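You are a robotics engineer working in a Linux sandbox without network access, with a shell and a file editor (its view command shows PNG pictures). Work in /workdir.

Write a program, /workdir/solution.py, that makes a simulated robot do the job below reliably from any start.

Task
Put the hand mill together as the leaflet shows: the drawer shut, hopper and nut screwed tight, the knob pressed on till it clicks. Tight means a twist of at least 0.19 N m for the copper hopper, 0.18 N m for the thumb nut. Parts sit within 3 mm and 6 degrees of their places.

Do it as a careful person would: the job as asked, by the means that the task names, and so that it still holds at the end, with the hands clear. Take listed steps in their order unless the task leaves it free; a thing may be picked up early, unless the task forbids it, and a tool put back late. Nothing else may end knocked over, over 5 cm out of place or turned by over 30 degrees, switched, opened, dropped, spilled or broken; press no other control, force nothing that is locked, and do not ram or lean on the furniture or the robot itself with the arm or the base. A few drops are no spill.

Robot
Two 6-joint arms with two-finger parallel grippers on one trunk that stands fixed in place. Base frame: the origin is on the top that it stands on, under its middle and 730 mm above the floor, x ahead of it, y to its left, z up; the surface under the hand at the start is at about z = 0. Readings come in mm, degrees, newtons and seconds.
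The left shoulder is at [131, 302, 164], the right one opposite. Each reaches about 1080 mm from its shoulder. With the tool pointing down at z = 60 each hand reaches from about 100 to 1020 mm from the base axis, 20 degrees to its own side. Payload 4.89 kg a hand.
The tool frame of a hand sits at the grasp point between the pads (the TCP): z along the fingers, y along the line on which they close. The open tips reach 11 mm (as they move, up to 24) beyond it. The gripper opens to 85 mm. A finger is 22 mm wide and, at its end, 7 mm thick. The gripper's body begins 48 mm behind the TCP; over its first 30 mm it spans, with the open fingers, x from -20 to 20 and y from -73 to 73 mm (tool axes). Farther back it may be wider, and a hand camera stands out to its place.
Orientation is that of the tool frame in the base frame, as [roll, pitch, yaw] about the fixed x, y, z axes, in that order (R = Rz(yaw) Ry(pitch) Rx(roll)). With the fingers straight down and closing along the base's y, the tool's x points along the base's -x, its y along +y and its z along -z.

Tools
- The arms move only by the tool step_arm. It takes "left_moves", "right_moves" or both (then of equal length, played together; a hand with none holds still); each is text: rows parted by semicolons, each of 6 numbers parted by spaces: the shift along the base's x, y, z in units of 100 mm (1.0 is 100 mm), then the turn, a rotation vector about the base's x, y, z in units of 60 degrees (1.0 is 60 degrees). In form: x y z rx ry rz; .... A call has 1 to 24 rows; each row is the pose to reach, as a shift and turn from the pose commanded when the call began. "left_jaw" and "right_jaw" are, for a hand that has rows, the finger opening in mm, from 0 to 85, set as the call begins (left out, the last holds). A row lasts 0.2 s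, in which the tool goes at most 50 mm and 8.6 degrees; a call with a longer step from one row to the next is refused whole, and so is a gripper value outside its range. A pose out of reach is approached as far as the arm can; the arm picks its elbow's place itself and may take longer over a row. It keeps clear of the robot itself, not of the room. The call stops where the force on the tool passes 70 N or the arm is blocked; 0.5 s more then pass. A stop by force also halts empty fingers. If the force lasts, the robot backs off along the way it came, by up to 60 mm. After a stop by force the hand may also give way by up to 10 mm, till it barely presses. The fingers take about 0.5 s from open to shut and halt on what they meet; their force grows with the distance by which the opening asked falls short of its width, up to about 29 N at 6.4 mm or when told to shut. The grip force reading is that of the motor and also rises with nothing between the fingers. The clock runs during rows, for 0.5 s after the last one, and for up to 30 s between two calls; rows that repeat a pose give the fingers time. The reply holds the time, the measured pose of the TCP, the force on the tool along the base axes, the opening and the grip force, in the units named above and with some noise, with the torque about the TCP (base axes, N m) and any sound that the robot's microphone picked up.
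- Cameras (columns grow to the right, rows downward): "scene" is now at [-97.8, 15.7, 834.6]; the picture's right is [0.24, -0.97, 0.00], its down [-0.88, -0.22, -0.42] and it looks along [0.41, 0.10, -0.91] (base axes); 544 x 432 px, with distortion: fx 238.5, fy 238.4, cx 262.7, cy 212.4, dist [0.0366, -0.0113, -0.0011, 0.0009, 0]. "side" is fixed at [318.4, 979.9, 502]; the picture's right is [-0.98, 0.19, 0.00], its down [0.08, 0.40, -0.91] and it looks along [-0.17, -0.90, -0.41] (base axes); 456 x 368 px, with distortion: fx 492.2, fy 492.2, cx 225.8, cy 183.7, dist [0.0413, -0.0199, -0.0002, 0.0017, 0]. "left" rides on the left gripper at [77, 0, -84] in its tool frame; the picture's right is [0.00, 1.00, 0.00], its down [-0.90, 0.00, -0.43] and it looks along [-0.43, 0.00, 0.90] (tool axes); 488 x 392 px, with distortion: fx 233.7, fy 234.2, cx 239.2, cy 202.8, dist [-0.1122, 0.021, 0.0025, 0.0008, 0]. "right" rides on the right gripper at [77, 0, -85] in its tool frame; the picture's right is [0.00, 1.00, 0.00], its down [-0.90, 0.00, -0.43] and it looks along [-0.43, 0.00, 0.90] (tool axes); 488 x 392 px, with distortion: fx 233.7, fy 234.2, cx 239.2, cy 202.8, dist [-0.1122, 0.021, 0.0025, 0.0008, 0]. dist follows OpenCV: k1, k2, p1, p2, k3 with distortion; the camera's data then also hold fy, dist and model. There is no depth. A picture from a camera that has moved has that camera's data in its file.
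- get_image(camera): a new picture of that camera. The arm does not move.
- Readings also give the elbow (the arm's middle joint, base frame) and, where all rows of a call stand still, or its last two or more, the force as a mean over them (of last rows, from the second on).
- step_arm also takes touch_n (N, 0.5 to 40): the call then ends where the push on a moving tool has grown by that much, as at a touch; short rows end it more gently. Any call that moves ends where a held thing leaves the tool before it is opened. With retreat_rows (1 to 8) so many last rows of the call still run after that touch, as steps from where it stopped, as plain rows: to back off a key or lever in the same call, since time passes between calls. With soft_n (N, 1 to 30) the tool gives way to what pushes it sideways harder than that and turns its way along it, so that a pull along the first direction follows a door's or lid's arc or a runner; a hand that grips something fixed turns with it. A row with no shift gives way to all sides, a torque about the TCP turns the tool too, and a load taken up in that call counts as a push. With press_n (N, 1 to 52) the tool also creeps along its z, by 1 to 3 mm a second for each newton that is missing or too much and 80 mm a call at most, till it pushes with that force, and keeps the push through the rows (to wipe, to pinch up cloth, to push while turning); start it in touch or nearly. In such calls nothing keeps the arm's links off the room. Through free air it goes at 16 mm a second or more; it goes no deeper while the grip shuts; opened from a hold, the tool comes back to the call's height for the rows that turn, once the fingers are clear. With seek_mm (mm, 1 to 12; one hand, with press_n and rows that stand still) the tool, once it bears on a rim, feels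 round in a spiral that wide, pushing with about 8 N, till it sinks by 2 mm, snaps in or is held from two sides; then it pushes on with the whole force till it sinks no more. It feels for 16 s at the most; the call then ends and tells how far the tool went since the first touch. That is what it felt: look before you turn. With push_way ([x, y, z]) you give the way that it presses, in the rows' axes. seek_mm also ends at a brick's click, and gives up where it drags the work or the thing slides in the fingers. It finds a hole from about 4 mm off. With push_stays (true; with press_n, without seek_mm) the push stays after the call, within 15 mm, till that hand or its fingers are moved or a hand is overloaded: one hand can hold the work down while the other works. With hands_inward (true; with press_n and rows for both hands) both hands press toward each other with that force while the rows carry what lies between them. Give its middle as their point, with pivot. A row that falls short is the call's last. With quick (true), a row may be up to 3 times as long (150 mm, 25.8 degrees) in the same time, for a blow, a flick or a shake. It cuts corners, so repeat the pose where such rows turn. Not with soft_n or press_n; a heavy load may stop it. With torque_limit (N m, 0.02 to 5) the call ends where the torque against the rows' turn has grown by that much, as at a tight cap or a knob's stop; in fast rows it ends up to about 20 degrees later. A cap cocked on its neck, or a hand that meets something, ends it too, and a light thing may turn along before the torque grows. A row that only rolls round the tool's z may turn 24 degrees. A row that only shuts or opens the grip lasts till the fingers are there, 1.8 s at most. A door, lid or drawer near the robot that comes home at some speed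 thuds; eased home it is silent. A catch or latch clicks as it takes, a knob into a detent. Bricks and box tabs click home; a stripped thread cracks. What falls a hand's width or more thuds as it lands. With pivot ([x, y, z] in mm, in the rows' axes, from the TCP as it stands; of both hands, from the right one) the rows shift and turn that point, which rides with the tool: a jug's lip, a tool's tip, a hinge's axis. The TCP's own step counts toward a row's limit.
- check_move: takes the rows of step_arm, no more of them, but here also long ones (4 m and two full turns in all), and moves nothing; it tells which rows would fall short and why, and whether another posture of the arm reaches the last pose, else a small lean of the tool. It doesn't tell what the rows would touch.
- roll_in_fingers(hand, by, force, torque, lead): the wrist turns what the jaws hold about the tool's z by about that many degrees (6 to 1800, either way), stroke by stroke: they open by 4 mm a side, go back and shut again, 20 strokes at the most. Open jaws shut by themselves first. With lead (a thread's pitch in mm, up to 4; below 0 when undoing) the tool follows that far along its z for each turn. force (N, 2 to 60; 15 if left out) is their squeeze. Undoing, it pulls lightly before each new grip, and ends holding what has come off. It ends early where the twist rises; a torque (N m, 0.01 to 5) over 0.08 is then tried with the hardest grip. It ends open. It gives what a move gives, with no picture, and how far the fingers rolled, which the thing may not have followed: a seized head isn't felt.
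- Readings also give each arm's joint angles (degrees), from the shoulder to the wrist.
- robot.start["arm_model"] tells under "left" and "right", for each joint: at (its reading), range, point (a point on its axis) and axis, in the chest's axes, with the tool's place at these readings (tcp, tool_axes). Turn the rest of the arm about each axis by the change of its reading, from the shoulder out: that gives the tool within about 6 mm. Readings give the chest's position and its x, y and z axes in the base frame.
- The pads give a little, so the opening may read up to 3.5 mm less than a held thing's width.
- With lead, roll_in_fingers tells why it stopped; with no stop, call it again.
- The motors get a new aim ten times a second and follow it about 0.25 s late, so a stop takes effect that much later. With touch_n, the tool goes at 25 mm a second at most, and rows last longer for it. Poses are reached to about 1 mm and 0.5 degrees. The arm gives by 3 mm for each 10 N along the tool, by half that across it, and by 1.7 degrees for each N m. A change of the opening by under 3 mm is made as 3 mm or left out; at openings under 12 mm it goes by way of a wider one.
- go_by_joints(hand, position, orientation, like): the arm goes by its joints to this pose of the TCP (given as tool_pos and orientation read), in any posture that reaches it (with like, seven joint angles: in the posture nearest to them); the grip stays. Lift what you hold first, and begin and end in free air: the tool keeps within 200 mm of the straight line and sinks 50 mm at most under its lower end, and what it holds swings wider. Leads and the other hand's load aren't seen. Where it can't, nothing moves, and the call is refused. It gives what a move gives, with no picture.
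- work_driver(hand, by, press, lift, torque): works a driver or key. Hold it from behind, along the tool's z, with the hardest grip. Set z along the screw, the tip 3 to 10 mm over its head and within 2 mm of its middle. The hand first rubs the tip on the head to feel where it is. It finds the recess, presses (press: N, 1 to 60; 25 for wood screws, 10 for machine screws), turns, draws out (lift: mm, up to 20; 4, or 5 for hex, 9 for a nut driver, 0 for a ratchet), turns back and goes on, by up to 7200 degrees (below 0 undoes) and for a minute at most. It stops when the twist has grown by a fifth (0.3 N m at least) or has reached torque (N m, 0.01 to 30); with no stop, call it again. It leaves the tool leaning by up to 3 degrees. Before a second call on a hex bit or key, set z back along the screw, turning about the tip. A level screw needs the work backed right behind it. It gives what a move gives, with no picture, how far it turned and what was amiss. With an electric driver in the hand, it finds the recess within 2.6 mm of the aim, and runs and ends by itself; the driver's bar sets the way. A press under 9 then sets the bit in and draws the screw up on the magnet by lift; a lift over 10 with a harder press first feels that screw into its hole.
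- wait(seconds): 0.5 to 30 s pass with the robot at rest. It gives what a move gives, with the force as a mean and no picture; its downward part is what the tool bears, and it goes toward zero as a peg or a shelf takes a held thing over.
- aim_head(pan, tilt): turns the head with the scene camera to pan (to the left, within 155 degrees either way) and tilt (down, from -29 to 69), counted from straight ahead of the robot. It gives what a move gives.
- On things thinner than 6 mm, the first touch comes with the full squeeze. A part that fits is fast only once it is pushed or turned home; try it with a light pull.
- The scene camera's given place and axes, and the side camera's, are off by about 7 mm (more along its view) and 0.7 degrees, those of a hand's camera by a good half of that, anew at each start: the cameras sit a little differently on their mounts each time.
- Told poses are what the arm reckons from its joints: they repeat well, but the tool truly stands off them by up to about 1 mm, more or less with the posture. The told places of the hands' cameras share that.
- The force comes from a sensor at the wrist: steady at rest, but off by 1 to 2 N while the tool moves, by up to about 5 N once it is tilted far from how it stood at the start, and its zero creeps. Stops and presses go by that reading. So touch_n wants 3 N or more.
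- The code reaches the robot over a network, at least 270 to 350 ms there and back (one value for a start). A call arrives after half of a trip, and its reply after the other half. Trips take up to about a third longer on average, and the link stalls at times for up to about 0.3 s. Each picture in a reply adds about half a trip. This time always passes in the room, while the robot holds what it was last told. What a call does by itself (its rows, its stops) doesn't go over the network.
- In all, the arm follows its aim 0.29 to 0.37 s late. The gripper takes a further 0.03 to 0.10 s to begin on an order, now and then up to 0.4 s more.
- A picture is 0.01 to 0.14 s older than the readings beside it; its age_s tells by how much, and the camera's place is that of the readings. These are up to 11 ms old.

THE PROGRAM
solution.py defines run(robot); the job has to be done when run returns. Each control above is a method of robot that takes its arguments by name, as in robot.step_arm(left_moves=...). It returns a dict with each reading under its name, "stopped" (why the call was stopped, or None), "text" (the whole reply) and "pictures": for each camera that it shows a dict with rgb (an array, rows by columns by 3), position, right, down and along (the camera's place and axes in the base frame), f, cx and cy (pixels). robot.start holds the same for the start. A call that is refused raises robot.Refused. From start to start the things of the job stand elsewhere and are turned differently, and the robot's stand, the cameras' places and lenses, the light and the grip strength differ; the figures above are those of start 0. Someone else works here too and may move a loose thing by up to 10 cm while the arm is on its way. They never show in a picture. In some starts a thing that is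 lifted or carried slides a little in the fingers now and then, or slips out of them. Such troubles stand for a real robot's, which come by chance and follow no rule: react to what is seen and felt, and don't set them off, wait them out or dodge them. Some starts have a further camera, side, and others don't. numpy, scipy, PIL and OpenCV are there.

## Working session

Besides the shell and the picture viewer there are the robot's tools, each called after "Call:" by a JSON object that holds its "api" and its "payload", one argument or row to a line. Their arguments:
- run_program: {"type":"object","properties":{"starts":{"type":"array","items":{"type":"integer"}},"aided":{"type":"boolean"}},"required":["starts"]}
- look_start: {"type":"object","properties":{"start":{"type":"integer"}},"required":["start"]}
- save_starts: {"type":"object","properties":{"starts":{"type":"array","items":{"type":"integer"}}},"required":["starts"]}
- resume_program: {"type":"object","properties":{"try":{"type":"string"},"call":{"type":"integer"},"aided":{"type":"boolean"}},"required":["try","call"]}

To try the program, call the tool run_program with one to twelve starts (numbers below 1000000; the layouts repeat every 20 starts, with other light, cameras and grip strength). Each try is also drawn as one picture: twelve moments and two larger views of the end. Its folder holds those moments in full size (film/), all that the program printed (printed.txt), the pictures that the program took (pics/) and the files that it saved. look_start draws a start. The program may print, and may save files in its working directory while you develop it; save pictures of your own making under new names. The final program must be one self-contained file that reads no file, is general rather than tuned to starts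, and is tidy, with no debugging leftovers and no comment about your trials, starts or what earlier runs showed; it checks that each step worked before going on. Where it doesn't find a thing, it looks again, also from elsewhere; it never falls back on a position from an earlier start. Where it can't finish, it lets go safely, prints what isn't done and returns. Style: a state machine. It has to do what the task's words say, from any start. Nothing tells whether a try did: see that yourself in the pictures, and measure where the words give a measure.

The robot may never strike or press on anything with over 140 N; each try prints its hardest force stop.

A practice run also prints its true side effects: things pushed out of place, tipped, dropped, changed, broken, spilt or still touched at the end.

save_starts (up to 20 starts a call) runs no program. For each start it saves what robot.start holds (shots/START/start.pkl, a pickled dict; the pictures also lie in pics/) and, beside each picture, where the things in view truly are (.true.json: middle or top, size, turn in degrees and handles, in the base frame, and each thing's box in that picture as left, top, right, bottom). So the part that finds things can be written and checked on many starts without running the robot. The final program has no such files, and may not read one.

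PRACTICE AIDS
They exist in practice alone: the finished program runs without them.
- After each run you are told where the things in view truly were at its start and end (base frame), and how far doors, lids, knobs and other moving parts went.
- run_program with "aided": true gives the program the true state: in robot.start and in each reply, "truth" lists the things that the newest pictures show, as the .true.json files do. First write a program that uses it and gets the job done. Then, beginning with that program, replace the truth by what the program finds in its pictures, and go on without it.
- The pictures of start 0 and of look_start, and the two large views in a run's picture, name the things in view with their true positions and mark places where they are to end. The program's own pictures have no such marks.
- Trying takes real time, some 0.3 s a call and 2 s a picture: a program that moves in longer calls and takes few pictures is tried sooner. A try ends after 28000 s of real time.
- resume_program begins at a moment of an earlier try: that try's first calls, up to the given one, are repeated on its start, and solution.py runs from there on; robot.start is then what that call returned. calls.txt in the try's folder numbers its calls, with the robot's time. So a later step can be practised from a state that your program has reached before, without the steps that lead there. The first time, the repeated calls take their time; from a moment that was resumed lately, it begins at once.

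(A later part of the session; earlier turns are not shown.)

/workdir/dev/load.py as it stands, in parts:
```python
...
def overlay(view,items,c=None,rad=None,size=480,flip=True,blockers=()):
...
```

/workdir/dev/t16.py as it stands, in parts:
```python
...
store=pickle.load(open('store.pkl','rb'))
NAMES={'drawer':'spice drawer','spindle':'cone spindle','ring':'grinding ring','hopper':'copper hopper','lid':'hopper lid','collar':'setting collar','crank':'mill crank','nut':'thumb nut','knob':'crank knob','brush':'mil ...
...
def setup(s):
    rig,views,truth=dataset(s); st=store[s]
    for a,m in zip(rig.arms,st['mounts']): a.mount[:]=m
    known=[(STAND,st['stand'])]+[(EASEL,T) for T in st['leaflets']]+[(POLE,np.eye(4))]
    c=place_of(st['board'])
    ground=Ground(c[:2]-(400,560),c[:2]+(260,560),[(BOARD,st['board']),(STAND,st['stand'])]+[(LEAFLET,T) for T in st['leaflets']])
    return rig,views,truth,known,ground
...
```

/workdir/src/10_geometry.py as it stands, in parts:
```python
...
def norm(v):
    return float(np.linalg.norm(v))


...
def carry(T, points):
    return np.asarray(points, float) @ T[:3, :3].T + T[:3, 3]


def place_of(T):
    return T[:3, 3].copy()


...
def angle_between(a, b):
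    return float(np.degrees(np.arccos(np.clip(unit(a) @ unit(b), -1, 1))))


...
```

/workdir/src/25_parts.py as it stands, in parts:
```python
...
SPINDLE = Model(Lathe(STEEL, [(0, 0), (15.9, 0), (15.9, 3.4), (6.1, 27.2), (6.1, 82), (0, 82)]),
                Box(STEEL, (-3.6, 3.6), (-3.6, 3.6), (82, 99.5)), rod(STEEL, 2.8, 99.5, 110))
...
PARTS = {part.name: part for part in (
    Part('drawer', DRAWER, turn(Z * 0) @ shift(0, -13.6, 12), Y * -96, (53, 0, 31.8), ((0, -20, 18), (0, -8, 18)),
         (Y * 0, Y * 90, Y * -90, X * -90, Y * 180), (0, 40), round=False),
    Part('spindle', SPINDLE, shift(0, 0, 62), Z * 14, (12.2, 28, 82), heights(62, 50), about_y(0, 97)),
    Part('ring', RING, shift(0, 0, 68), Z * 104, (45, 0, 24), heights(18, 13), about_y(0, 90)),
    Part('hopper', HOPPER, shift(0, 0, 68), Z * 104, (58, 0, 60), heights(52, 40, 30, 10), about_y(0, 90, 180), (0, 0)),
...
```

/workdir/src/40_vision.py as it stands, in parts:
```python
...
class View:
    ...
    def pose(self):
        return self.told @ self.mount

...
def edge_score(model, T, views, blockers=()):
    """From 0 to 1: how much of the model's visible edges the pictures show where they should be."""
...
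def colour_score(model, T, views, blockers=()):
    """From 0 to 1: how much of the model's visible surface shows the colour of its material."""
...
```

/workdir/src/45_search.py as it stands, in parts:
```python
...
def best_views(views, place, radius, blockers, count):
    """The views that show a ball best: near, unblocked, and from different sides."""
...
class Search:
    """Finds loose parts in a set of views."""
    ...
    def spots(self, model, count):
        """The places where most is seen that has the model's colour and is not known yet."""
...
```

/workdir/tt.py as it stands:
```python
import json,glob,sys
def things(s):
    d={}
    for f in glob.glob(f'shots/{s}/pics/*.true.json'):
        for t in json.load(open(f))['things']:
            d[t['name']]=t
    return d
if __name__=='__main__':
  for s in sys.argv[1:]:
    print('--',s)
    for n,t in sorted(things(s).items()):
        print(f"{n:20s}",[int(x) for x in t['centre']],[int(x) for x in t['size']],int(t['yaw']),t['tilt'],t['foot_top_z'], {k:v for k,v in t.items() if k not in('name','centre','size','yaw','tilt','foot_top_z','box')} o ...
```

```bash
cd /workdir; cat dev/aid.py dev/exp.py dev/fake.py dev/data.py dev/t15.py dev/t16.py dev/t17.py dev/load.py dev/build.py
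```

```text
import pickle,time
np.set_printoptions(precision=2,suppress=True,linewidth=160)
TRUE_MODELS={'hand mill stand':STAND,'spice drawer':DRAWER,'cone spindle':SPINDLE,'grinding ring':RING,'copper hopper':HOPPER,'hopper lid':LID,'setting collar':COLLAR,'mill crank':CRANK,'thumb nut':NUT,'crank knob':KNOB,'mill brush':BRUSH}
def tpose(t):
    n=t['name']; c=np.array(t['centre'],float); R=turn(Z*t['yaw'])
    if 'leaflet' in n: return EASEL, shift(c*(1,1,0))@R@turn(90*Z)@shift(-96.5,0,0)
    if 'board' in n: return BOARD, shift(c*(1,1,0))@R@turn(90*Z)
    m=TRUE_MODELS[n]; return m, shift(c)@R@shift(-m.middle)
class Aid:
    def __init__(s,robot):
        s.rig=Rig(robot); s.truth={}; s.shots=[]; s.take(robot.start)
        s.L,s.R=s.rig.arms
        call=s.rig.call
        def logged(*a,**k):
            o=call(*a,**k); s.take(o); return o
        s.rig.call=logged
    def take(s,o):
        for t in o.get('truth',[]): s.truth[t['name']]=t
    def fill(s,skip=()):
        for n,t in s.truth.items():
            if n in skip: s.rig.things.pop(n,None)
            elif n in TRUE_MODELS or 'leaflet' in n or 'board' in n: s.rig.things[n]=tpose(t)
        b=s.truth['blue board']['centre']; s.rig.bounds[1,0]=b[0]+375; s.rig.bounds[0,1]=b[1]-650; s.rig.bounds[1,1]=b[1]+700
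    def shot(s,arm,tag=''):
        pic=dict(s.rig.call('get_image',camera=arm.name)['pictures'][arm.name])
        pic.update(tag=tag,cam=arm.name,T=arm.pose,gap=arm.gap,truth=dict(s.truth),oT=s.rig.other(arm).pose,ogap=s.rig.other(arm).gap,q=arm.posture,oq=s.rig.other(arm).posture); s.shots.append(pic)
    def save(s): pickle.dump(s.shots,open('shots.pkl','wb'))
    def say(s,arm,tag):
        o=s.rig.readings; h=arm.name
        print(tag,'t=%.0f'%o['time_s'],o[h+'_tool_pos'],o[h+'_orientation'],'F',o[h+'_force'],'T',o[h+'_wrist_torque'],'gap',o[h+'_finger_gap'],o[h+'_grip_force'],[l[:150] for l in s.rig.reply['text'].split('\n') if not l.startswith(('time_s','left_','right_','chest','head pan','left joints','right joints'))])
    def tr(s,*ns):
        for n in ns:
            t=s.truth[n]; print('  TRUE',n,t['centre'],t['yaw'],t['tilt'],t['foot_top_z'],{k:v for k,v in t.items() if k not in('name','centre','size','yaw','tilt','foot_top_z','box')} or '')
def tool(p,yaw=0,tilt=0):
    return shift(p)@turn(Z*yaw)@turn(180*Y)@turn(Y*tilt)
def looking(target,yaw,tilt,dist,off=0):
    T=tool((0,0,0),yaw,tilt); a=np.radians(25.3+off)
    return shift(np.array(target,float)-carry(T,CAMERA_PLACE+dist*np.array([-np.sin(a),0,np.cos(a)])))@T
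def begin(robot):
    robot.start.setdefault('arm_model',ARM_MODEL)
    a=Aid(robot)
    for t in TRUTH0: a.truth.setdefault(t['name'],t)
    a.fill(); a.pl=Planner(a.rig); return a
OFF={'left':np.array([-0.6,0,0]),'right':np.array([-0.8,1.6,0])}
def quick_pick(a,arm,tname,part,hold,bite,leans=(0,10,-10,20,-20),yaws=(0,30,-30,60,-60,90,-90,120,-120,150,-150)):
    rig=a.rig; m,P=tpose(a.truth[tname]); P=shift(OFF[arm.name])@P; w=part.band[0]
    rig.things.pop(tname,None); rig.things[part.name]=(m,P)
    for lean in leans:
        for yaw in yaws:
            T=pointing(carry(P,hold),yaw,lean)@shift(0,0,bite-11*abs(np.sin(np.radians(lean)))-fingertip(w))
            r=a.pl.taking(arm,part,P,T)
            if r: break
        if r: break
    print('pick',tname,arm.name,yaw,lean,r[1])
    rig.travel(arm,r[0].clear,jaw=r[1]); arm.line(T@shift(0,0,-8)); arm.settle(T); arm.stay(4,jaw=0); a.say(arm,'grip')
    rig.things.pop(part.name); H=inverse(arm.pose)@P; arm.line(shift(0,0,70)@arm.pose); arm.load=(m,H)
    return H,yaw,lean
def side_look(a,arm,target,dist=200,off=-15,tilts=(-64,-55,-45),yaws=None):
    for d in (dist,dist+30,dist+60):
      for tilt in tilts:
        for dy in yaws or (0,-15,15,-30,30,-45,45,-60,60):
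            T=looking(target,90*arm.side+dy,tilt,d,off); q=arm.linkage.posture(T)
            if q is not None and a.rig.arm_room(arm,q)[0]>15 and q[2]<150:
                a.rig.travel(arm,T); return True
    print('no side look')
def viewpoint(target, yaw, lean, distance, clear=14):
    T = pointing((0, 0, 0), yaw, lean)
    sight = carry(turn(Y * clear), CAMERA_SIGHT)
    return shift(target - carry(T, CAMERA_PLACE + distance * sight)) @ T
def visit(a,arm,target,yaw,lean,dist,tag):
    rig=a.rig
    for dd,dy,dl in sorted(itertools.product((0,30,60),(0,-20,20,-40,40),(0,-10,10)),key=lambda v:v[0]/30+abs(v[1])/20+abs(v[2])/10):
        T=viewpoint(np.array(target,float),yaw+dy,lean+dl,dist+dd); q=arm.linkage.posture(T)
        if q is not None and rig.arm_room(arm,q)[0]>0:
            try: rig.travel(arm,T)
            except Hitch as h: print(tag,h); continue
            a.shot(arm,tag); 
            if dd or dy or dl: print(arm.name,tag,yaw,lean,'changed',dd,dy,dl)
            return
    print(arm.name,tag,yaw,lean,'NO VIEW')
def run(robot):
    a=Aid(robot); rig=a.rig
    rig.things['clutter']=(Model(Box(BACKDROP,(215,900),(-900,900),(0,130))),np.eye(4))
    rig.things['behind']=(Model(Box(BACKDROP,(480,900),(-900,900),(0,270))),np.eye(4))
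    rig.bounds=np.array([(-1000.,-560,130),(630,600,1100)]); rig.bounds[0,2]=0
    for arm in rig.arms:
        rig.travel(arm,pointing((330,-260*arm.side,420),0,0))
    for arm in rig.arms: a.shot(arm,'lookout')
    b=np.array(a.truth['lunch jar leaflet']['centre'],float)-(277,220,127); s=np.array(a.truth['hand mill stand']['centre'],float)
    rig.things.pop('behind')
    for n,t in a.truth.items():
        if 'leaflet' in n: rig.things[n]=tpose(t)
    rig.bounds[1,0]=b[0]+375; rig.bounds[0,1]=b[1]-650; rig.bounds[1,1]=b[1]+700
    for arm in rig.arms:
        k=-arm.side; o=rig.other(arm); rig.travel(o,o.home)
        for x,y,yaw,lean in ((50,330,0,0),(-60,330,90*k,0),(-190,100,-30*k,10),(-100,290,-150*k,5)):
            visit(a,arm,b+(x,y*k,0),yaw,lean,330,'survey')
        for yaw,lean,d in ((-150*k,0,240),(-80*k,-30,250),(0,-25,250),(80*k,0,240),(-60*k,30,250)):
            visit(a,arm,s,yaw,lean,d,'calib')
    a.save()
from load import *
exec(open('/workdir/dev/aid.py').read()); exec(open('/workdir/dev/const9.py').read())
class Fake:
    """kinematic stand-in: jumps to the last row"""
    class Refused(Exception): pass
    def __init__(s,n):
        s.start=pickle.load(open(f'/workdir/shots/{n}/start.pkl','rb'))
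        T={}
        for f in glob.glob(f'/workdir/shots/{n}/pics/*.true.json'):
            d=json.load(open(f))
            for t in (d if isinstance(d,list) else d['things']): T[t['name']]=t
        T.setdefault('blue board',dict(name='blue board',centre=T['hand mill stand']['centre'],yaw=-90))
        s.start['truth']=list(T.values())
        s.own=Rig(s); s.rows=0
    def reply(s): return dict(s.own.readings,stopped=None,text='')
    def step_arm(s,**k):
        for arm in s.own.arms:
            m=k.get(arm.name+'_moves')
            if m:
                s.rows+=m.count(';')+1
                r=np.array(m.split(';')[-1].split(),float); T=turn(r[3:]*60)@arm.pose; T[:3,3]=place_of(arm.pose)+r[:3]*100
                put(arm,T,k.get(arm.name+'_jaw',arm.gap))
        return s.reply()
    def get_image(s,camera): return dict(s.reply(),pictures=s.start['pictures'])
def put(arm,T,gap=85):
    q=arm.linkage.posture(T); r=arm.rig.readings; h=arm.name
    r[h+'_tool_pos']=place_of(T); r[h+'_orientation']=Rotation.from_matrix(T[:3,:3]).as_euler('xyz',degrees=True); r[h+'_joint angles']=np.insert(q,2,0); r[h+'_finger_gap']=gap
from fake import *
def dataset(path):
    """returns rig, views(list with .tag,.cam), truth"""
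    shots=pickle.load(open(glob.glob(f'/workdir/runs/{path}')[0]+'/shots.pkl','rb'))
    rig=Rig(Fake(9)); views=[]
    for p in shots:
        arm=[a for a in rig.arms if a.name==p['cam']][0]
        put(arm,p['T'],p['gap']); put(rig.other(arm),p['oT'],p['ogap'])
        rig.robot.get_image=lambda camera,p=p: dict(pictures={camera:p})
        v=arm.look(); v.tag=p['tag']; v.cam=p['cam']; v.arm=arm; v.pic=p; views.append(v)
    return rig,views,shots[-1]['truth']
SETS=['033_start1','033_start14']+[f'034_start{n}' for n in (20,21,22,23,24,25,26,27,28,30)]
from data import *
def err(m,T,t):
    c=carry(T,m.middle); return 'd=%s yaw %.1f tilt %.1f'%(c-t['centre'],wrapped(bearing(T[:3,0])-t['yaw'],360),angle_between(T[:3,2],Z))
store={}
for s in sys.argv[1:] or SETS:
    rig,views,truth=dataset(s); t0=time.time()
    look=[v for v in views if v.tag=='lookout']
    table=Ground((-120,-600),(700,700),[])
    b=scan(BOARD,[turn(Z*a) for a in range(-12,13,3)],np.array((300,0,0.)),260,look,table,stiffness=UPRIGHT,keep=2)
    tb=np.array(truth['lunch jar leaflet']['centre'])-(277,220,133)
    print(s,'board',place_of(b.pose)-tb,'%.1f'%bearing(b.pose[:3,0]),'%.2f'%b.score,'t%.1f'%(time.time()-t0))
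    ground=Ground((-120,-600),(700,700),[(BOARD,b.pose)])
    st=scan(STAND,turns_of(STAND,[0*Z],False),place_of(b.pose),130,look,ground,stiffness=UPRIGHT)
    mounts=[a.mount for a in rig.arms]
    cal=[v for v in views if v.tag!='lookout' and len(Trace(v,STAND,st.pose).points)>60]
    T=st.pose
    for arm in rig.arms:
        vs=[v for v in cal if v.arm is arm]
        T=fit(STAND,st.pose,vs,(12,10,8,6,4,3,2,2,2),np.diag([1e-3,1e-3,1,30,30,1e-3]),mounts=[arm.mount])
        print('   stand',arm.name,len(vs),err(STAND,T,truth['hand mill stand']),'%.2f'%judged(STAND,T,vs).score,'min %.2f'%min(judged(STAND,T,[v]).score for v in vs),place_of(arm.mount),turn_vector(arm.mount),'t%.1f'%(time.time()-t0))
    B=fit(BOARD,b.pose,views,(8,5,3,2),UPRIGHT)
    print('   board',place_of(B)-tb,'%.2f'%judged(BOARD,B,views).score)
    table.cells[...,2]=6; Ls=[]
    for side,n in ((1,'lunch jar leaflet'),(-1,'hand mill leaflet')):
        p=carry(B,(250,240*side,0)); vs=best_views(views,p+60*Z-50*X,150,[],5)
        l=scan(LEAFLET,[turn(Z*a) for a in range(-9,10,3)],p,90,vs,table,stiffness=UPRIGHT,keep=3)
        TL=tpose(truth[n])[1]; Ls.append(l.pose)
        print('   leaflet',place_of(l.pose)-place_of(TL),'%.1f'%(bearing(l.pose[:3,0])-bearing(TL[:3,0])),'%.2f'%l.score,'t%.1f'%(time.time()-t0))
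    store[s]=dict(mounts=mounts,stand=T,board=B,leaflets=Ls)
pickle.dump(store,open('store.pkl','wb'))
from data import *
store=pickle.load(open('store.pkl','rb'))
NAMES={'drawer':'spice drawer','spindle':'cone spindle','ring':'grinding ring','hopper':'copper hopper','lid':'hopper lid','collar':'setting collar','crank':'mill crank','nut':'thumb nut','knob':'crank knob','brush':'mill brush'}
def bbox_mid(m,T): return carry(T,m.middle)
def setup(s):
    rig,views,truth=dataset(s); st=store[s]
    for a,m in zip(rig.arms,st['mounts']): a.mount[:]=m
    known=[(STAND,st['stand'])]+[(EASEL,T) for T in st['leaflets']]+[(POLE,np.eye(4))]
    c=place_of(st['board'])
    ground=Ground(c[:2]-(400,560),c[:2]+(260,560),[(BOARD,st['board']),(STAND,st['stand'])]+[(LEAFLET,T) for T in st['leaflets']])
    return rig,views,truth,known,ground
if __name__=='__main__':
  for s in sys.argv[1:] or SETS:
    rig,views,truth,known,ground=setup(s); t0=time.time()
    S=Search(views,ground,known); print(s,'t%.1f'%(time.time()-t0))
    row=[]
    for n,part in PARTS.items():
        sp=S.spots(part.model,8); c=np.array(truth[NAMES[n]]['centre'])
        d=[norm((p-c)[:2]) for p,e in sp]; k=int(np.argmin(d))
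        row.append('%s #%d d%.0f e%.2f/%.2f'%(n,k,d[k],sp[k][1],sp[k+1 if k==0 and len(sp)>1 else 0][1]))
    print('   ',' | '.join(row),'t%.1f'%(time.time()-t0))
from t16 import *
for s in sys.argv[1:] or SETS:
    rig,views,truth,known,ground=setup(s); t0=time.time()
    S=Search(views,ground,known)
    at=S.at; log=[]
    def spy(part,place):
        r=at(part,place); log.append((part.name,r)); return r
    S.at=spy
    F=S.find(list(PARTS.values())); row=[]
    for n,part in PARTS.items():
        t=truth[NAMES[n]]; c=np.array(t['centre'])
        wrong=max([r.score for m,r in log if m==n and norm(carry(r.pose,part.model.middle)-c)>12] or [0])
        if n in F:
            T=F[n].pose; d=norm(carry(T,part.model.middle)-c); tl=angle_between(T[:3,2],Z)
            bad=d>3.5 or min(abs(tl-t['tilt']),abs(180-tl-t['tilt']) if n in('ring','collar','hopper') else 99)>8
            row.append('%s %.2f/%.2f%s'%(n,F[n].score,wrong,' !!d%.0f tilt %.0f vs %d'%(d,tl,t['tilt']) if bad else ''))
        else: row.append('%s MISSING %.2f'%(n,max([r.score for m,r in log if m==n] or [0])))
    print(s[-2:],' | '.join(row),'t%.0f'%(time.time()-t0),flush=True)
import glob,sys,pickle,time,json
sys.path.insert(0,'/workdir/dev')
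from mont import mont
for _f in sorted(glob.glob('/workdir/src/*.py')):
    exec(compile(open(_f).read(),_f,'exec'))
np.set_printoptions(precision=2,suppress=True,linewidth=160)
def overlay(view,items,c=None,rad=None,size=480,flip=True,blockers=()):
    img=np.uint8(np.clip(view.rgb[...,::-1],0,255))
    if c is None: c=carry(items[0][1],items[0][0].middle)
    if rad is None: rad=items[0][0].radius*1.15
    uv=view.project(np.array(c,float)); r=rad*view.focal[0]/norm(c-view.eye); s=size/(2*r)
    sg=-1 if flip else 1
    M=np.array([[sg*s,0,size/2-sg*s*uv[0]],[0,sg*s,size/2-sg*s*uv[1]]])
    out=cv2.warpAffine(img,M,(size,size),flags=cv2.INTER_CUBIC)
    for m,T in items:
        t=Trace(view,m,T,blockers)
        for p,w in zip(view.project(carry(T,t.points))@M[:,:2].T+M[:,2],t.weight):
            cv2.circle(out,tuple(np.int32(np.round(p*8))),9,(0,255,0) if w>0.9 else (255,255,0) if w>0.4 else (255,0,255),-1,cv2.LINE_AA,3)
    return out
def true_pose(t,model):
    return shift(t['centre'])@turn(Z*t['yaw'])@shift(-model.middle)
# build.py [extra files]: src/*.py (+ extras) -> solution.py
import glob,sys
parts=[open(f).read().strip('\n') for f in sorted(glob.glob('/workdir/src/*.py'))+sys.argv[1:]]
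open('/workdir/solution.py','w').write('\n\n\n'.join(parts)+'\n')
```

```bash
cd /workdir; python3 tt.py 0 15; ls runs
```

```text
-- 0
blue board           [297, 102, 6] [620, 260, 12] -91 0 [0.0, 12.0] 
cone spindle         [197, 369, 67] [32, 32, 110] -167 0 [12.0, 122.0] 
copper hopper        [400, 292, 42] [58, 58, 60] 33 0 [12.0, 72.0] 
crank knob           [139, -170, 14] [28, 28, 32] -102 81 [-8.0, 35.0] 
grinding ring        [258, 422, 21] [45, 45, 24] 0 27 [0.0, 42.0] 
hand mill leaflet    [577, -120, 133] [420, 193, 265] -90 0 [0.0, 265.0] 
hand mill stand      [297, 102, 50] [160, 170, 76] -91 0 [12.0, 88.0] 
hopper lid           [309, -52, 21] [58, 58, 18] 80 0 [12.0, 30.0] 
lunch jar leaflet    [577, 320, 133] [420, 193, 265] -90 0 [0.0, 265.0] 
mill brush           [234, -165, 51] [19, 19, 77] -91 0 [12.0, 89.0] 
mill crank           [447, 159, 11] [98, 22, 21] -90 0 [0.0, 21.0] 
setting collar       [426, -210, 13] [32, 32, 10] -171 37 [-4.0, 31.0] 
spice drawer         [250, 253, 30] [62, 116, 35] -91 0 [12.0, 47.0] 
thumb nut            [278, -161, 21] [26, 26, 17] 9 0 [12.0, 29.0] 
-- 15
cone spindle         [438, 328, 49] [32, 32, 110] -67 44 [-5.0, 104.0] 
copper hopper        [376, 248, 42] [58, 58, 60] 61 0 [12.0, 72.0] 
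crank knob           [354, -251, 28] [28, 28, 32] -42 0 [12.0, 44.0] 
grinding ring        [297, 337, 24] [45, 45, 24] -13 0 [12.0, 36.0] 
hand mill leaflet    [527, -189, 133] [420, 193, 265] -92 0 [0.0, 265.0] 
hand mill stand      [228, 54, 50] [160, 170, 76] 104 0 [12.0, 88.0] 
hopper lid           [372, -97, 21] [58, 58, 18] -7 0 [12.0, 30.0] 
lunch jar leaflet    [527, 270, 133] [420, 193, 265] -90 0 [0.0, 265.0] 
mill brush           [190, -218, 51] [19, 19, 77] -90 0 [12.0, 89.0] 
mill crank           [248, -157, 23] [98, 22, 21] -90 0 [12.0, 33.0] 
setting collar       [286, -267, 13] [32, 32, 10] 37 36 [-4.0, 30.0] 
spice drawer         [202, 200, 30] [62, 116, 35] -90 0 [12.0, 47.0] 
thumb nut            [107, -92, 9] [26, 26, 17] -80 0 [0.0, 17.0] 
002_start0
003_start9
004_start9
005_start9
006_start9
007_start9
008_start9
009_start9
010_start9
011_start9
012_start9
013_start9
014_start9
015_start9
016_start9
017_start9
018_start9
019_start9
020_start9
021_start9
022_start9
023_start9
024_start9
025_start9
026_start9
027_start9
028_start9
029_start9
030_start9
031_start9
032_start1
032_start14
033_start1
033_start14
033_start15
034_start20
034_start21
034_start22
034_start23
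034_start24
034_start25
034_start26
034_start27
034_start28
034_start30
```

```bash
cd /workdir; ls runs/031_start9 runs/030_start9 runs/034_start28 | head -50; cat dev/shapefit.py; cat runs/031_start9/printed.txt | cut -c1-260 | head -40
```

```text
runs/030_start9:
calls.txt
film
film.png
pics
printed.txt
shots.pkl
solution.py

runs/031_start9:
calls.txt
film
film.png
pics
printed.txt
shots.pkl
solution.py

runs/034_start28:
calls.txt
film
film.png
pics
printed.txt
shots.pkl
solution.py
from load import *
from scipy.spatial import cKDTree
from scipy.optimize import least_squares
def crude_hidden():
    m=np.zeros((392,488),np.uint8)
    for sg in (1,-1):
        P=np.array([[-250,290],[-135,285],[-95,225],[-60,225],[-60,290],[-90,330],[-70,338],[0,338],[0,400],[-250,400]])
        cv2.fillPoly(m,[np.int32(P*(sg,1)+(240,0))],1)
    return m>0
def shapefit(build,par,free,T,views,mounts=(),rounds=(4,3,2,2),stiff=None):
    par=dict(par)
    for reach in rounds:
        m=build(**par); T=fit(m,T,views,(reach,),mounts=mounts,stiffness=stiff)
        obs=[]
        for v in views:
            t=Trace(v,m,T)
            if len(t.points)<6: continue
            px,n,off,mer=t.matches(T,reach); obs.append((v,px+n*off[:,None],n,mer*np.sqrt(t.weight),carry(T,t.points)))
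        def res(x):
            mm=build(**{**par,**dict(zip(free,x[3:]))}); TT=shift(x[:3]*[1,1,0])@T; out=[]
            for v,q,n,w,P0 in obs:
                P,Tg,_,_=map(np.concatenate,zip(*(s.edges(carry(inverse(TT),v.eye),0.5) for s in mm.solids)))
                P=carry(TT,P); Tg=Tg@TT[:3,:3].T; i=cKDTree(P).query(P0)[1]; Pn=P[i]+Tg[i]*((P0-P[i])*Tg[i]).sum(1)[:,None]
                out.append(((v.project(Pn)-q)*n).sum(1)*w)
            return np.concatenate(out+[0.3*(x[3:]-x0[3:])])
        x0=np.r_[0,0,0,[par[k] for k in free]]
        def jac(x):
            r=res(x); return np.array([(res(x+0.05*e)-r)/0.05 for e in np.eye(len(x))]).T
        r=least_squares(res,x0,jac,loss='soft_l1',f_scale=0.4,max_nfev=3)
        par.update(zip(free,r.x[3:])); T=shift(r.x[:3]*[1,1,0])@T
    m=build(**par)
    print({k:round(float(par[k]),2) for k in free},'score %.2f'%edge_score(m,T,views),place_of(T),turn_vector(T))
    return par,T,m
  TRUE crank knob [315.0, -30.0, 205.0] -11.0 0 [189.0, 221.0] 
touch t=671 [315.3, -29.0, 210.3] [-180.0, 0.1, 180.0] F [0.0, 0.1, 1.2] T [-0.04, 0.0, 0.0] gap 27.1 40.0 ["stopped in row 8 (right hand): the force on the tool changed by as much as was asked; the commanded pose now lies on the row's line, as far along as t"
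  TRUE crank knob [315.0, -29.0, 188.0] -11.0 0 [172.0, 204.0] 
  TRUE mill crank [315.0, 11.0, 173.0] -90.0 1 [162.0, 185.0] 
press 8 t=674 [315.6, -29.4, 209.3] [180.0, 0.2, -180.0] F [-0.2, -3.0, 8.4] T [-0.05, 0.05, 0.0] gap 27.1 39.8 []
  TRUE crank knob [315.0, -30.0, 188.0] -11.0 0 [172.0, 204.0] 
  TRUE mill crank [315.0, 10.0, 173.0] -90.0 2 [161.0, 185.0] 
  TRUE hopper lid [316.0, 50.0, 144.0] -13.0 1 [134.0, 154.0] 
  TRUE hand mill stand [301.0, 50.0, 50.0] -90.0 0 [12.0, 88.0] 
press 14 t=676 [316.0, -29.7, 208.9] [-179.8, 0.3, 180.0] F [-0.8, -5.4, 14.6] T [-0.21, 0.07, 0.0] gap 27.1 40.0 []
  TRUE crank knob [316.0, -30.0, 187.0] -11.0 0 [171.0, 203.0] 
  TRUE mill crank [316.0, 10.0, 173.0] -90.0 2 [161.0, 185.0] 
  TRUE hopper lid [316.0, 50.0, 144.0] -13.0 2 [134.0, 154.0] 
  TRUE hand mill stand [301.0, 50.0, 50.0] -90.0 0 [12.0, 88.0] 
press 20 t=679 [316.3, -30.3, 207.8] [179.9, 0.4, -179.9] F [0.2, -7.4, 19.4] T [0.0, 0.06, 0.03] gap 27.6 39.6 ['heard: snap']
  TRUE crank knob [316.0, -30.0, 186.0] -11.0 1 [170.0, 203.0] 
  TRUE mill crank [316.0, 10.0, 173.0] -89.0 2 [161.0, 185.0] 
  TRUE hopper lid [316.0, 50.0, 144.0] -13.0 2 [134.0, 154.0] 
  TRUE hand mill stand [301.0, 51.0, 50.0] -90.0 0 [12.0, 88.0] 
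press 27 t=681 [316.4, -30.1, 202.7] [179.9, 0.5, -180.0] F [0.4, -7.6, 22.2] T [0.02, 0.07, 0.04] gap 27.1 39.6 []
  TRUE crank knob [317.0, -30.0, 186.0] -11.0 2 [170.0, 203.0] 
  TRUE mill crank [316.0, 10.0, 173.0] -89.0 2 [161.0, 185.0] 
  TRUE hopper lid [316.0, 50.0, 144.0] -13.0 2 [134.0, 154.0] 
  TRUE hand mill stand [301.0, 51.0, 50.0] -90.0 0 [12.0, 88.0] 
press 35 t=684 [316.5, -30.2, 194.1] [179.5, 0.5, -180.0] F [0.7, -13.7, 32.4] T [0.23, 0.09, 0.02] gap 27.1 39.8 []
  TRUE crank knob [317.0, -30.0, 186.0] -11.0 2 [170.0, 202.0] 
  TRUE mill crank [316.0, 10.0, 173.0] -89.0 2 [160.0, 185.0] 
  TRUE hopper lid [316.0, 50.0, 144.0] -13.0 2 [134.0, 154.0] 
  TRUE hand mill stand [301.0, 51.0, 50.0] -90.0 0 [12.0, 88.0] 
press 45 t=687 [317.1, -30.3, 193.4] [179.1, 0.6, -179.7] F [-1.1, -17.0, 44.3] T [0.42, 0.12, 0.15] gap 27.1 39.6 []
  TRUE crank knob [317.0, -30.0, 185.0] -11.0 2 [169.0, 202.0] 
  TRUE mill crank [316.0, 10.0, 172.0] -89.0 2 [160.0, 185.0] 
  TRUE hopper lid [316.0, 50.0, 144.0] -13.0 2 [134.0, 154.0] 
  TRUE hand mill stand [301.0, 51.0, 50.0] -90.0 0 [12.0, 88.0] 
  TRUE crank knob [318.0, -26.0, 188.0] -11.0 0 [172.0, 205.0] 
  TRUE mill crank [317.0, 14.0, 174.0] -89.0 0 [163.0, 184.0] 
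  TRUE hopper lid [316.0, 51.0, 143.0] -13.0 0 [134.0, 152.0] 
  TRUE hand mill stand [301.0, 51.0, 50.0] -90.0 0 [12.0, 88.0] 
```

```bash
cd /workdir/dev; cat > t18.py <<'EOF'
from t16 import *
ims=[]
for s in ['034_start22','034_start24','034_start25','034_start28','034_start30']:
    rig,views,truth,known,ground=setup(s)
    S=Search(views,ground,known); part=PARTS['spindle']; t=truth['cone spindle']; c=np.array(t['centre'],float)
    r=S.at(part,c*(1,1,0)+22*Z); vs=best_views(views,c,50,known,4)
    print(s,c,t['tilt'],'%.2f'%r.score,carry(r.pose,part.model.middle)-c,['%.2f/%.2f'%(edge_score(SPINDLE,r.pose,[v],known),colour_score(SPINDLE,r.pose,[v],known)) for v in vs])
    ims+=[overlay(v,[],c,75,280) for v in vs]
    ims.append(overlay(vs[0],[(SPINDLE,r.pose)],c,75,280))
cv2.imwrite('/tmp/a.png',np.vstack([np.hstack(ims[i:i+5]) for i in range(0,len(ims),5)]))
EOF
python3 t18.py
```

```text
034_start22 [396. 338.  10.] 97 0.38 [-1.09 -3.13  0.39] ['0.38/0.95', '0.31/0.96', '0.27/0.92', '0.22/0.95']
034_start24 [258. 284.  67.] 0 0.58 [ 1.16  0.98 -0.64] ['0.44/0.81', '0.59/0.83', '0.67/0.89', '0.49/0.82']
034_start25 [224. 346.  10.] 97 0.39 [ 2.84  1.36 -3.7 ] ['0.36/0.99', '0.24/0.97', '0.28/0.91', '0.36/0.99']
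034_start28 [282. 245.  67.] 0 0.46 [ 1.81  1.03 -1.03] ['0.23/0.78', '0.57/0.84', '0.39/0.84', '0.22/0.76']
034_start30 [237. 187.  67.] 0 0.51 [ 0.17 -0.63  0.76] ['0.43/0.71', '0.56/0.82', '0.49/0.87', '0.45/0.74']
```

View /tmp/a.png

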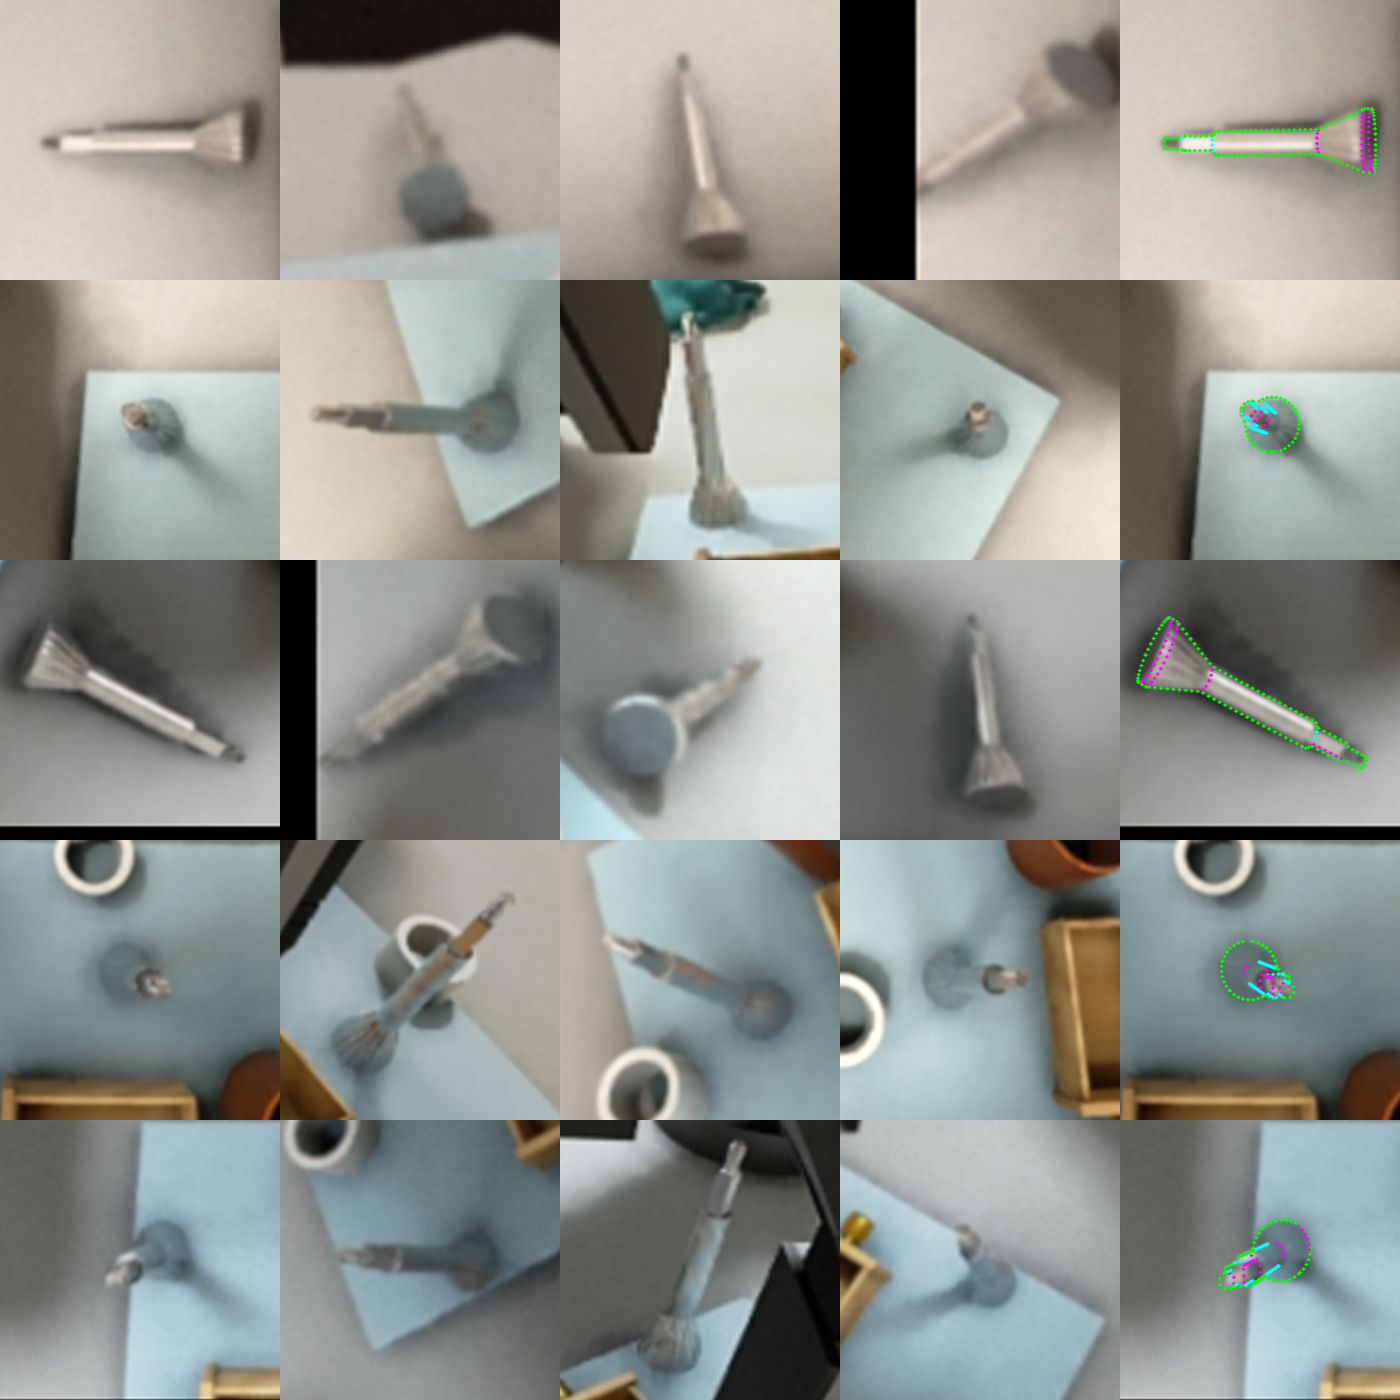

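```bash
cd /workdir/dev; cat > t18.py <<'EOF'
from t16 import *
ims=[]
for s in ['034_start22','034_start24','034_start25','034_start28','034_start30']:
    rig,views,truth,known,ground=setup(s)
    S=Search(views,ground,known); part=PARTS['spindle']; t=truth['cone spindle']; c=np.array(t['centre'],float)
    for n,p in PARTS.items():
        if n!='spindle':
            tt=truth[NAMES[n]]; r=S.at(p,np.array(tt['centre'],float)*(1,1,0)+22*Z); S.add(p.model,r.pose)
    sp=S.spots(SPINDLE,12); print(s,c,place_of(store[s]['board']))
    row=[]
    for p in sp:
        r=S.at(part,p); m=carry(r.pose,SPINDLE.middle)
        print('   ',p,'%.2f'%r.score,m,'%.0f'%angle_between(r.pose[:3,2],Z),'TRUE' if norm(m-c)<8 else '')
        if norm(m-c)>8: row.append((r.score,r,m))
    row.sort(key=lambda x:-x[0])
    for _,r,m in row[:2]:
        for v in (best_views(views,m,50,known,2)*2)[:2]: ims.append(overlay(v,[(SPINDLE,r.pose)],m,90,220))
cv2.imwrite('/tmp/a.png',np.vstack([np.hstack(ims[i:i+4]) for i in range(0,len(ims),4)]))
EOF
python3 t18.py
```

```text
034_start22 [396. 338.  10.] [348.72 -47.32  -0.01]
    [ 524.72 -359.32   10.  ] 0.37 [ 529.81 -369.     10.69] 86 
    [524.72 -47.32  10.  ] 0.32 [550.26 -52.1   64.67] 46 
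    [408.72 280.68  10.  ] 0.33 [394.97 335.21   9.6 ] 96 TRUE
    [428.72  28.68  33.69] 0.28 [426.   -21.25  30.98] 100 
    [ 484.72 -251.32   10.  ] 0.35 [ 523.43 -244.42   27.43] 93 
    [ 268.72 -127.32   34.25] 0.30 [ 322.89 -125.96   29.68] 103 
    [ 220.72 -355.32   21.96] 0.32 [ 265.59 -363.16   13.54] 96 
    [ 428.72 -127.32   33.92] 0.27 [421.11 -81.76  79.16] 41 
    [392.72 380.68  10.  ] 0.39 [394.89 334.87  10.44] 97 TRUE
    [ 304.72 -351.32   21.95] 0.31 [ 359.28 -356.23   21.85] 100 
    [268.72  28.68  34.02] 0.28 [299.73  84.93  14.51] 98 
    [ 408.72 -355.32   21.95] 0.36 [ 457.47 -362.42   15.29] 93 
034_start24 [258. 284.  67.] [344.28   6.6   -0.01]
    [524.28  10.6   10.  ] 0.29 [504.72 -19.04  95.09] 96 
    [524.28 142.6   10.  ] 0.37 [545.48 144.06 152.24] 42 
    [424.28  82.6   34.25] 0.29 [453.07  87.06  20.11] 99 
    [260.28 -69.4   34.06] 0.33 [317.63 -65.71  26.57] 87 
    [ 504.28 -369.4    18.4 ] 0.34 [ 507.15 -318.22   81.82] 1 
    [ 464.28 -305.4    10.  ] 0.40 [ 482.45 -335.91   68.28] 40 
    [ 204.28 -253.4    10.  ] 0.32 [ 205.37 -194.41   16.57] 101 
    [252.28 282.6   22.11] 0.58 [259.16 284.98  66.35] 0 TRUE
    [260.28  82.6   22.02] 0.29 [317.66  81.54  25.02] 108 
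    [ 468.28 -169.4    21.91] 0.32 [ 535.26 -202.59  101.06] 22 
    [ 44.28 326.6   10.  ] 0.41 [ 45.35 338.97  61.  ] 36 
    [ 296.28 -293.4    21.86] 0.31 [ 253.22 -309.1    11.39] 95 
034_start25 [224. 346.  10.] [249.52 -49.88  -0.01]
    [221.52 302.12  10.  ] 0.35 [227.13 343.76   9.64] 96 TRUE
    [425.52 -37.88  10.  ] 0.27 [457.72 -35.02  66.89] 35 
    [ 121.52 -353.88   21.97] 0.38 [ 117.75 -366.23   14.23] 90 
    [ 413.52 -425.88   17.98] 0.33 [ 392.47 -442.71   75.26] 42 
    [221.52 386.12  10.  ] 0.39 [225.72 347.12   7.34] 97 TRUE
    [ 393.52 -129.88   10.  ] 0.29 [ 383.74 -177.     17.11] 95 
    [109.52 146.12  10.  ] 0.26 [113.13 198.25  11.43] 93 
    [329.52  26.12  34.3 ] 0.25 [319.49  -8.62  71.81] 41 
    [ 169.52 -125.88   33.81] 0.34 [ 220.53 -122.13   24.85] 94 
    [ 377.52 -357.88   21.95] 0.33 [ 404.13 -317.26   23.8 ] 98 
    [169.52  26.12  34.14] 0.29 [173.58 -30.04  25.66] 99 
    [ 273.52 -349.88   21.96] 0.30 [ 277.07 -366.23   12.49] 92 
034_start28 [282. 245.  67.] [296.52  10.7   -0.01]
    [476.52  10.7   10.  ] 0.23 [452.86  58.38  28.08] 101 
    [448.52 -69.3   10.  ] 0.29 [ 427.24 -102.81   16.38] 91 
    [332.52 -89.3   33.74] 0.31 [341.75 -36.28  28.87] 101 
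    [ 460.52 -369.3    10.  ] 0.38 [ 445.76 -381.34   64.81] 43 
    [184.52 -49.3   22.  ] 0.34 [204.95   0.65  22.83] 104 
    [228.52 110.7   33.92] 0.34 [221.74  64.28  24.89] 98 
    [176.52 322.7   22.07] 0.29 [232.61 327.5   13.94] 95 
    [ 160.52 -293.3    21.95] 0.25 [ 131.84 -340.08   48.46] 36 
    [264.52 310.7   22.05] 0.30 [274.45 279.66  65.66] 43 
    [ 416.52 -301.3    21.9 ] 0.29 [ 435.38 -248.28   70.1 ] 35 
    [288.52 234.7   22.03] 0.46 [283.81 246.    65.99] 1 TRUE
    [ 460.52 -481.3    10.  ] 0.42 [ 470.34 -430.31    7.97] 107 
034_start30 [237. 187.  67.] [350.83 -48.52  -0.01]
    [474.83  35.48  22.  ] 0.28 [497.69  44.1   71.37] 41 
    [ 486.83 -272.52   10.  ] 0.35 [ 526.21 -236.23   87.13] 3 
    [ 218.83 -164.52   10.  ] 0.28 [ 213.02 -141.98   13.73] 95 
    [ 478.83 -140.52   22.  ] 0.30 [ 426.81 -144.27   28.17] 98 
    [526.83 -44.52  10.  ] 0.28 [562.25 -53.17  77.41] 42 
    [ 342.83 -148.52   34.  ] 0.29 [ 343.46 -110.73   30.22] 105 
    [ 218.83 -356.52   10.  ] 0.31 [ 268.69 -364.06   11.81] 89 
    [522.83  91.48  10.  ] 0.43 [530.53 105.34  15.36] 105 
    [226.83 175.48  21.99] 0.51 [237.17 186.36  67.79] 1 TRUE
    [ 478.83 -356.52   21.98] 0.34 [ 506.21 -372.31   61.68] 38 
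    [ 526.83 -416.52   10.  ] 0.33 [ 506.72 -379.53   61.84] 39 
    [ 214.83 -240.52   10.  ] 0.32 [ 213.44 -190.83   11.82] 96 
```

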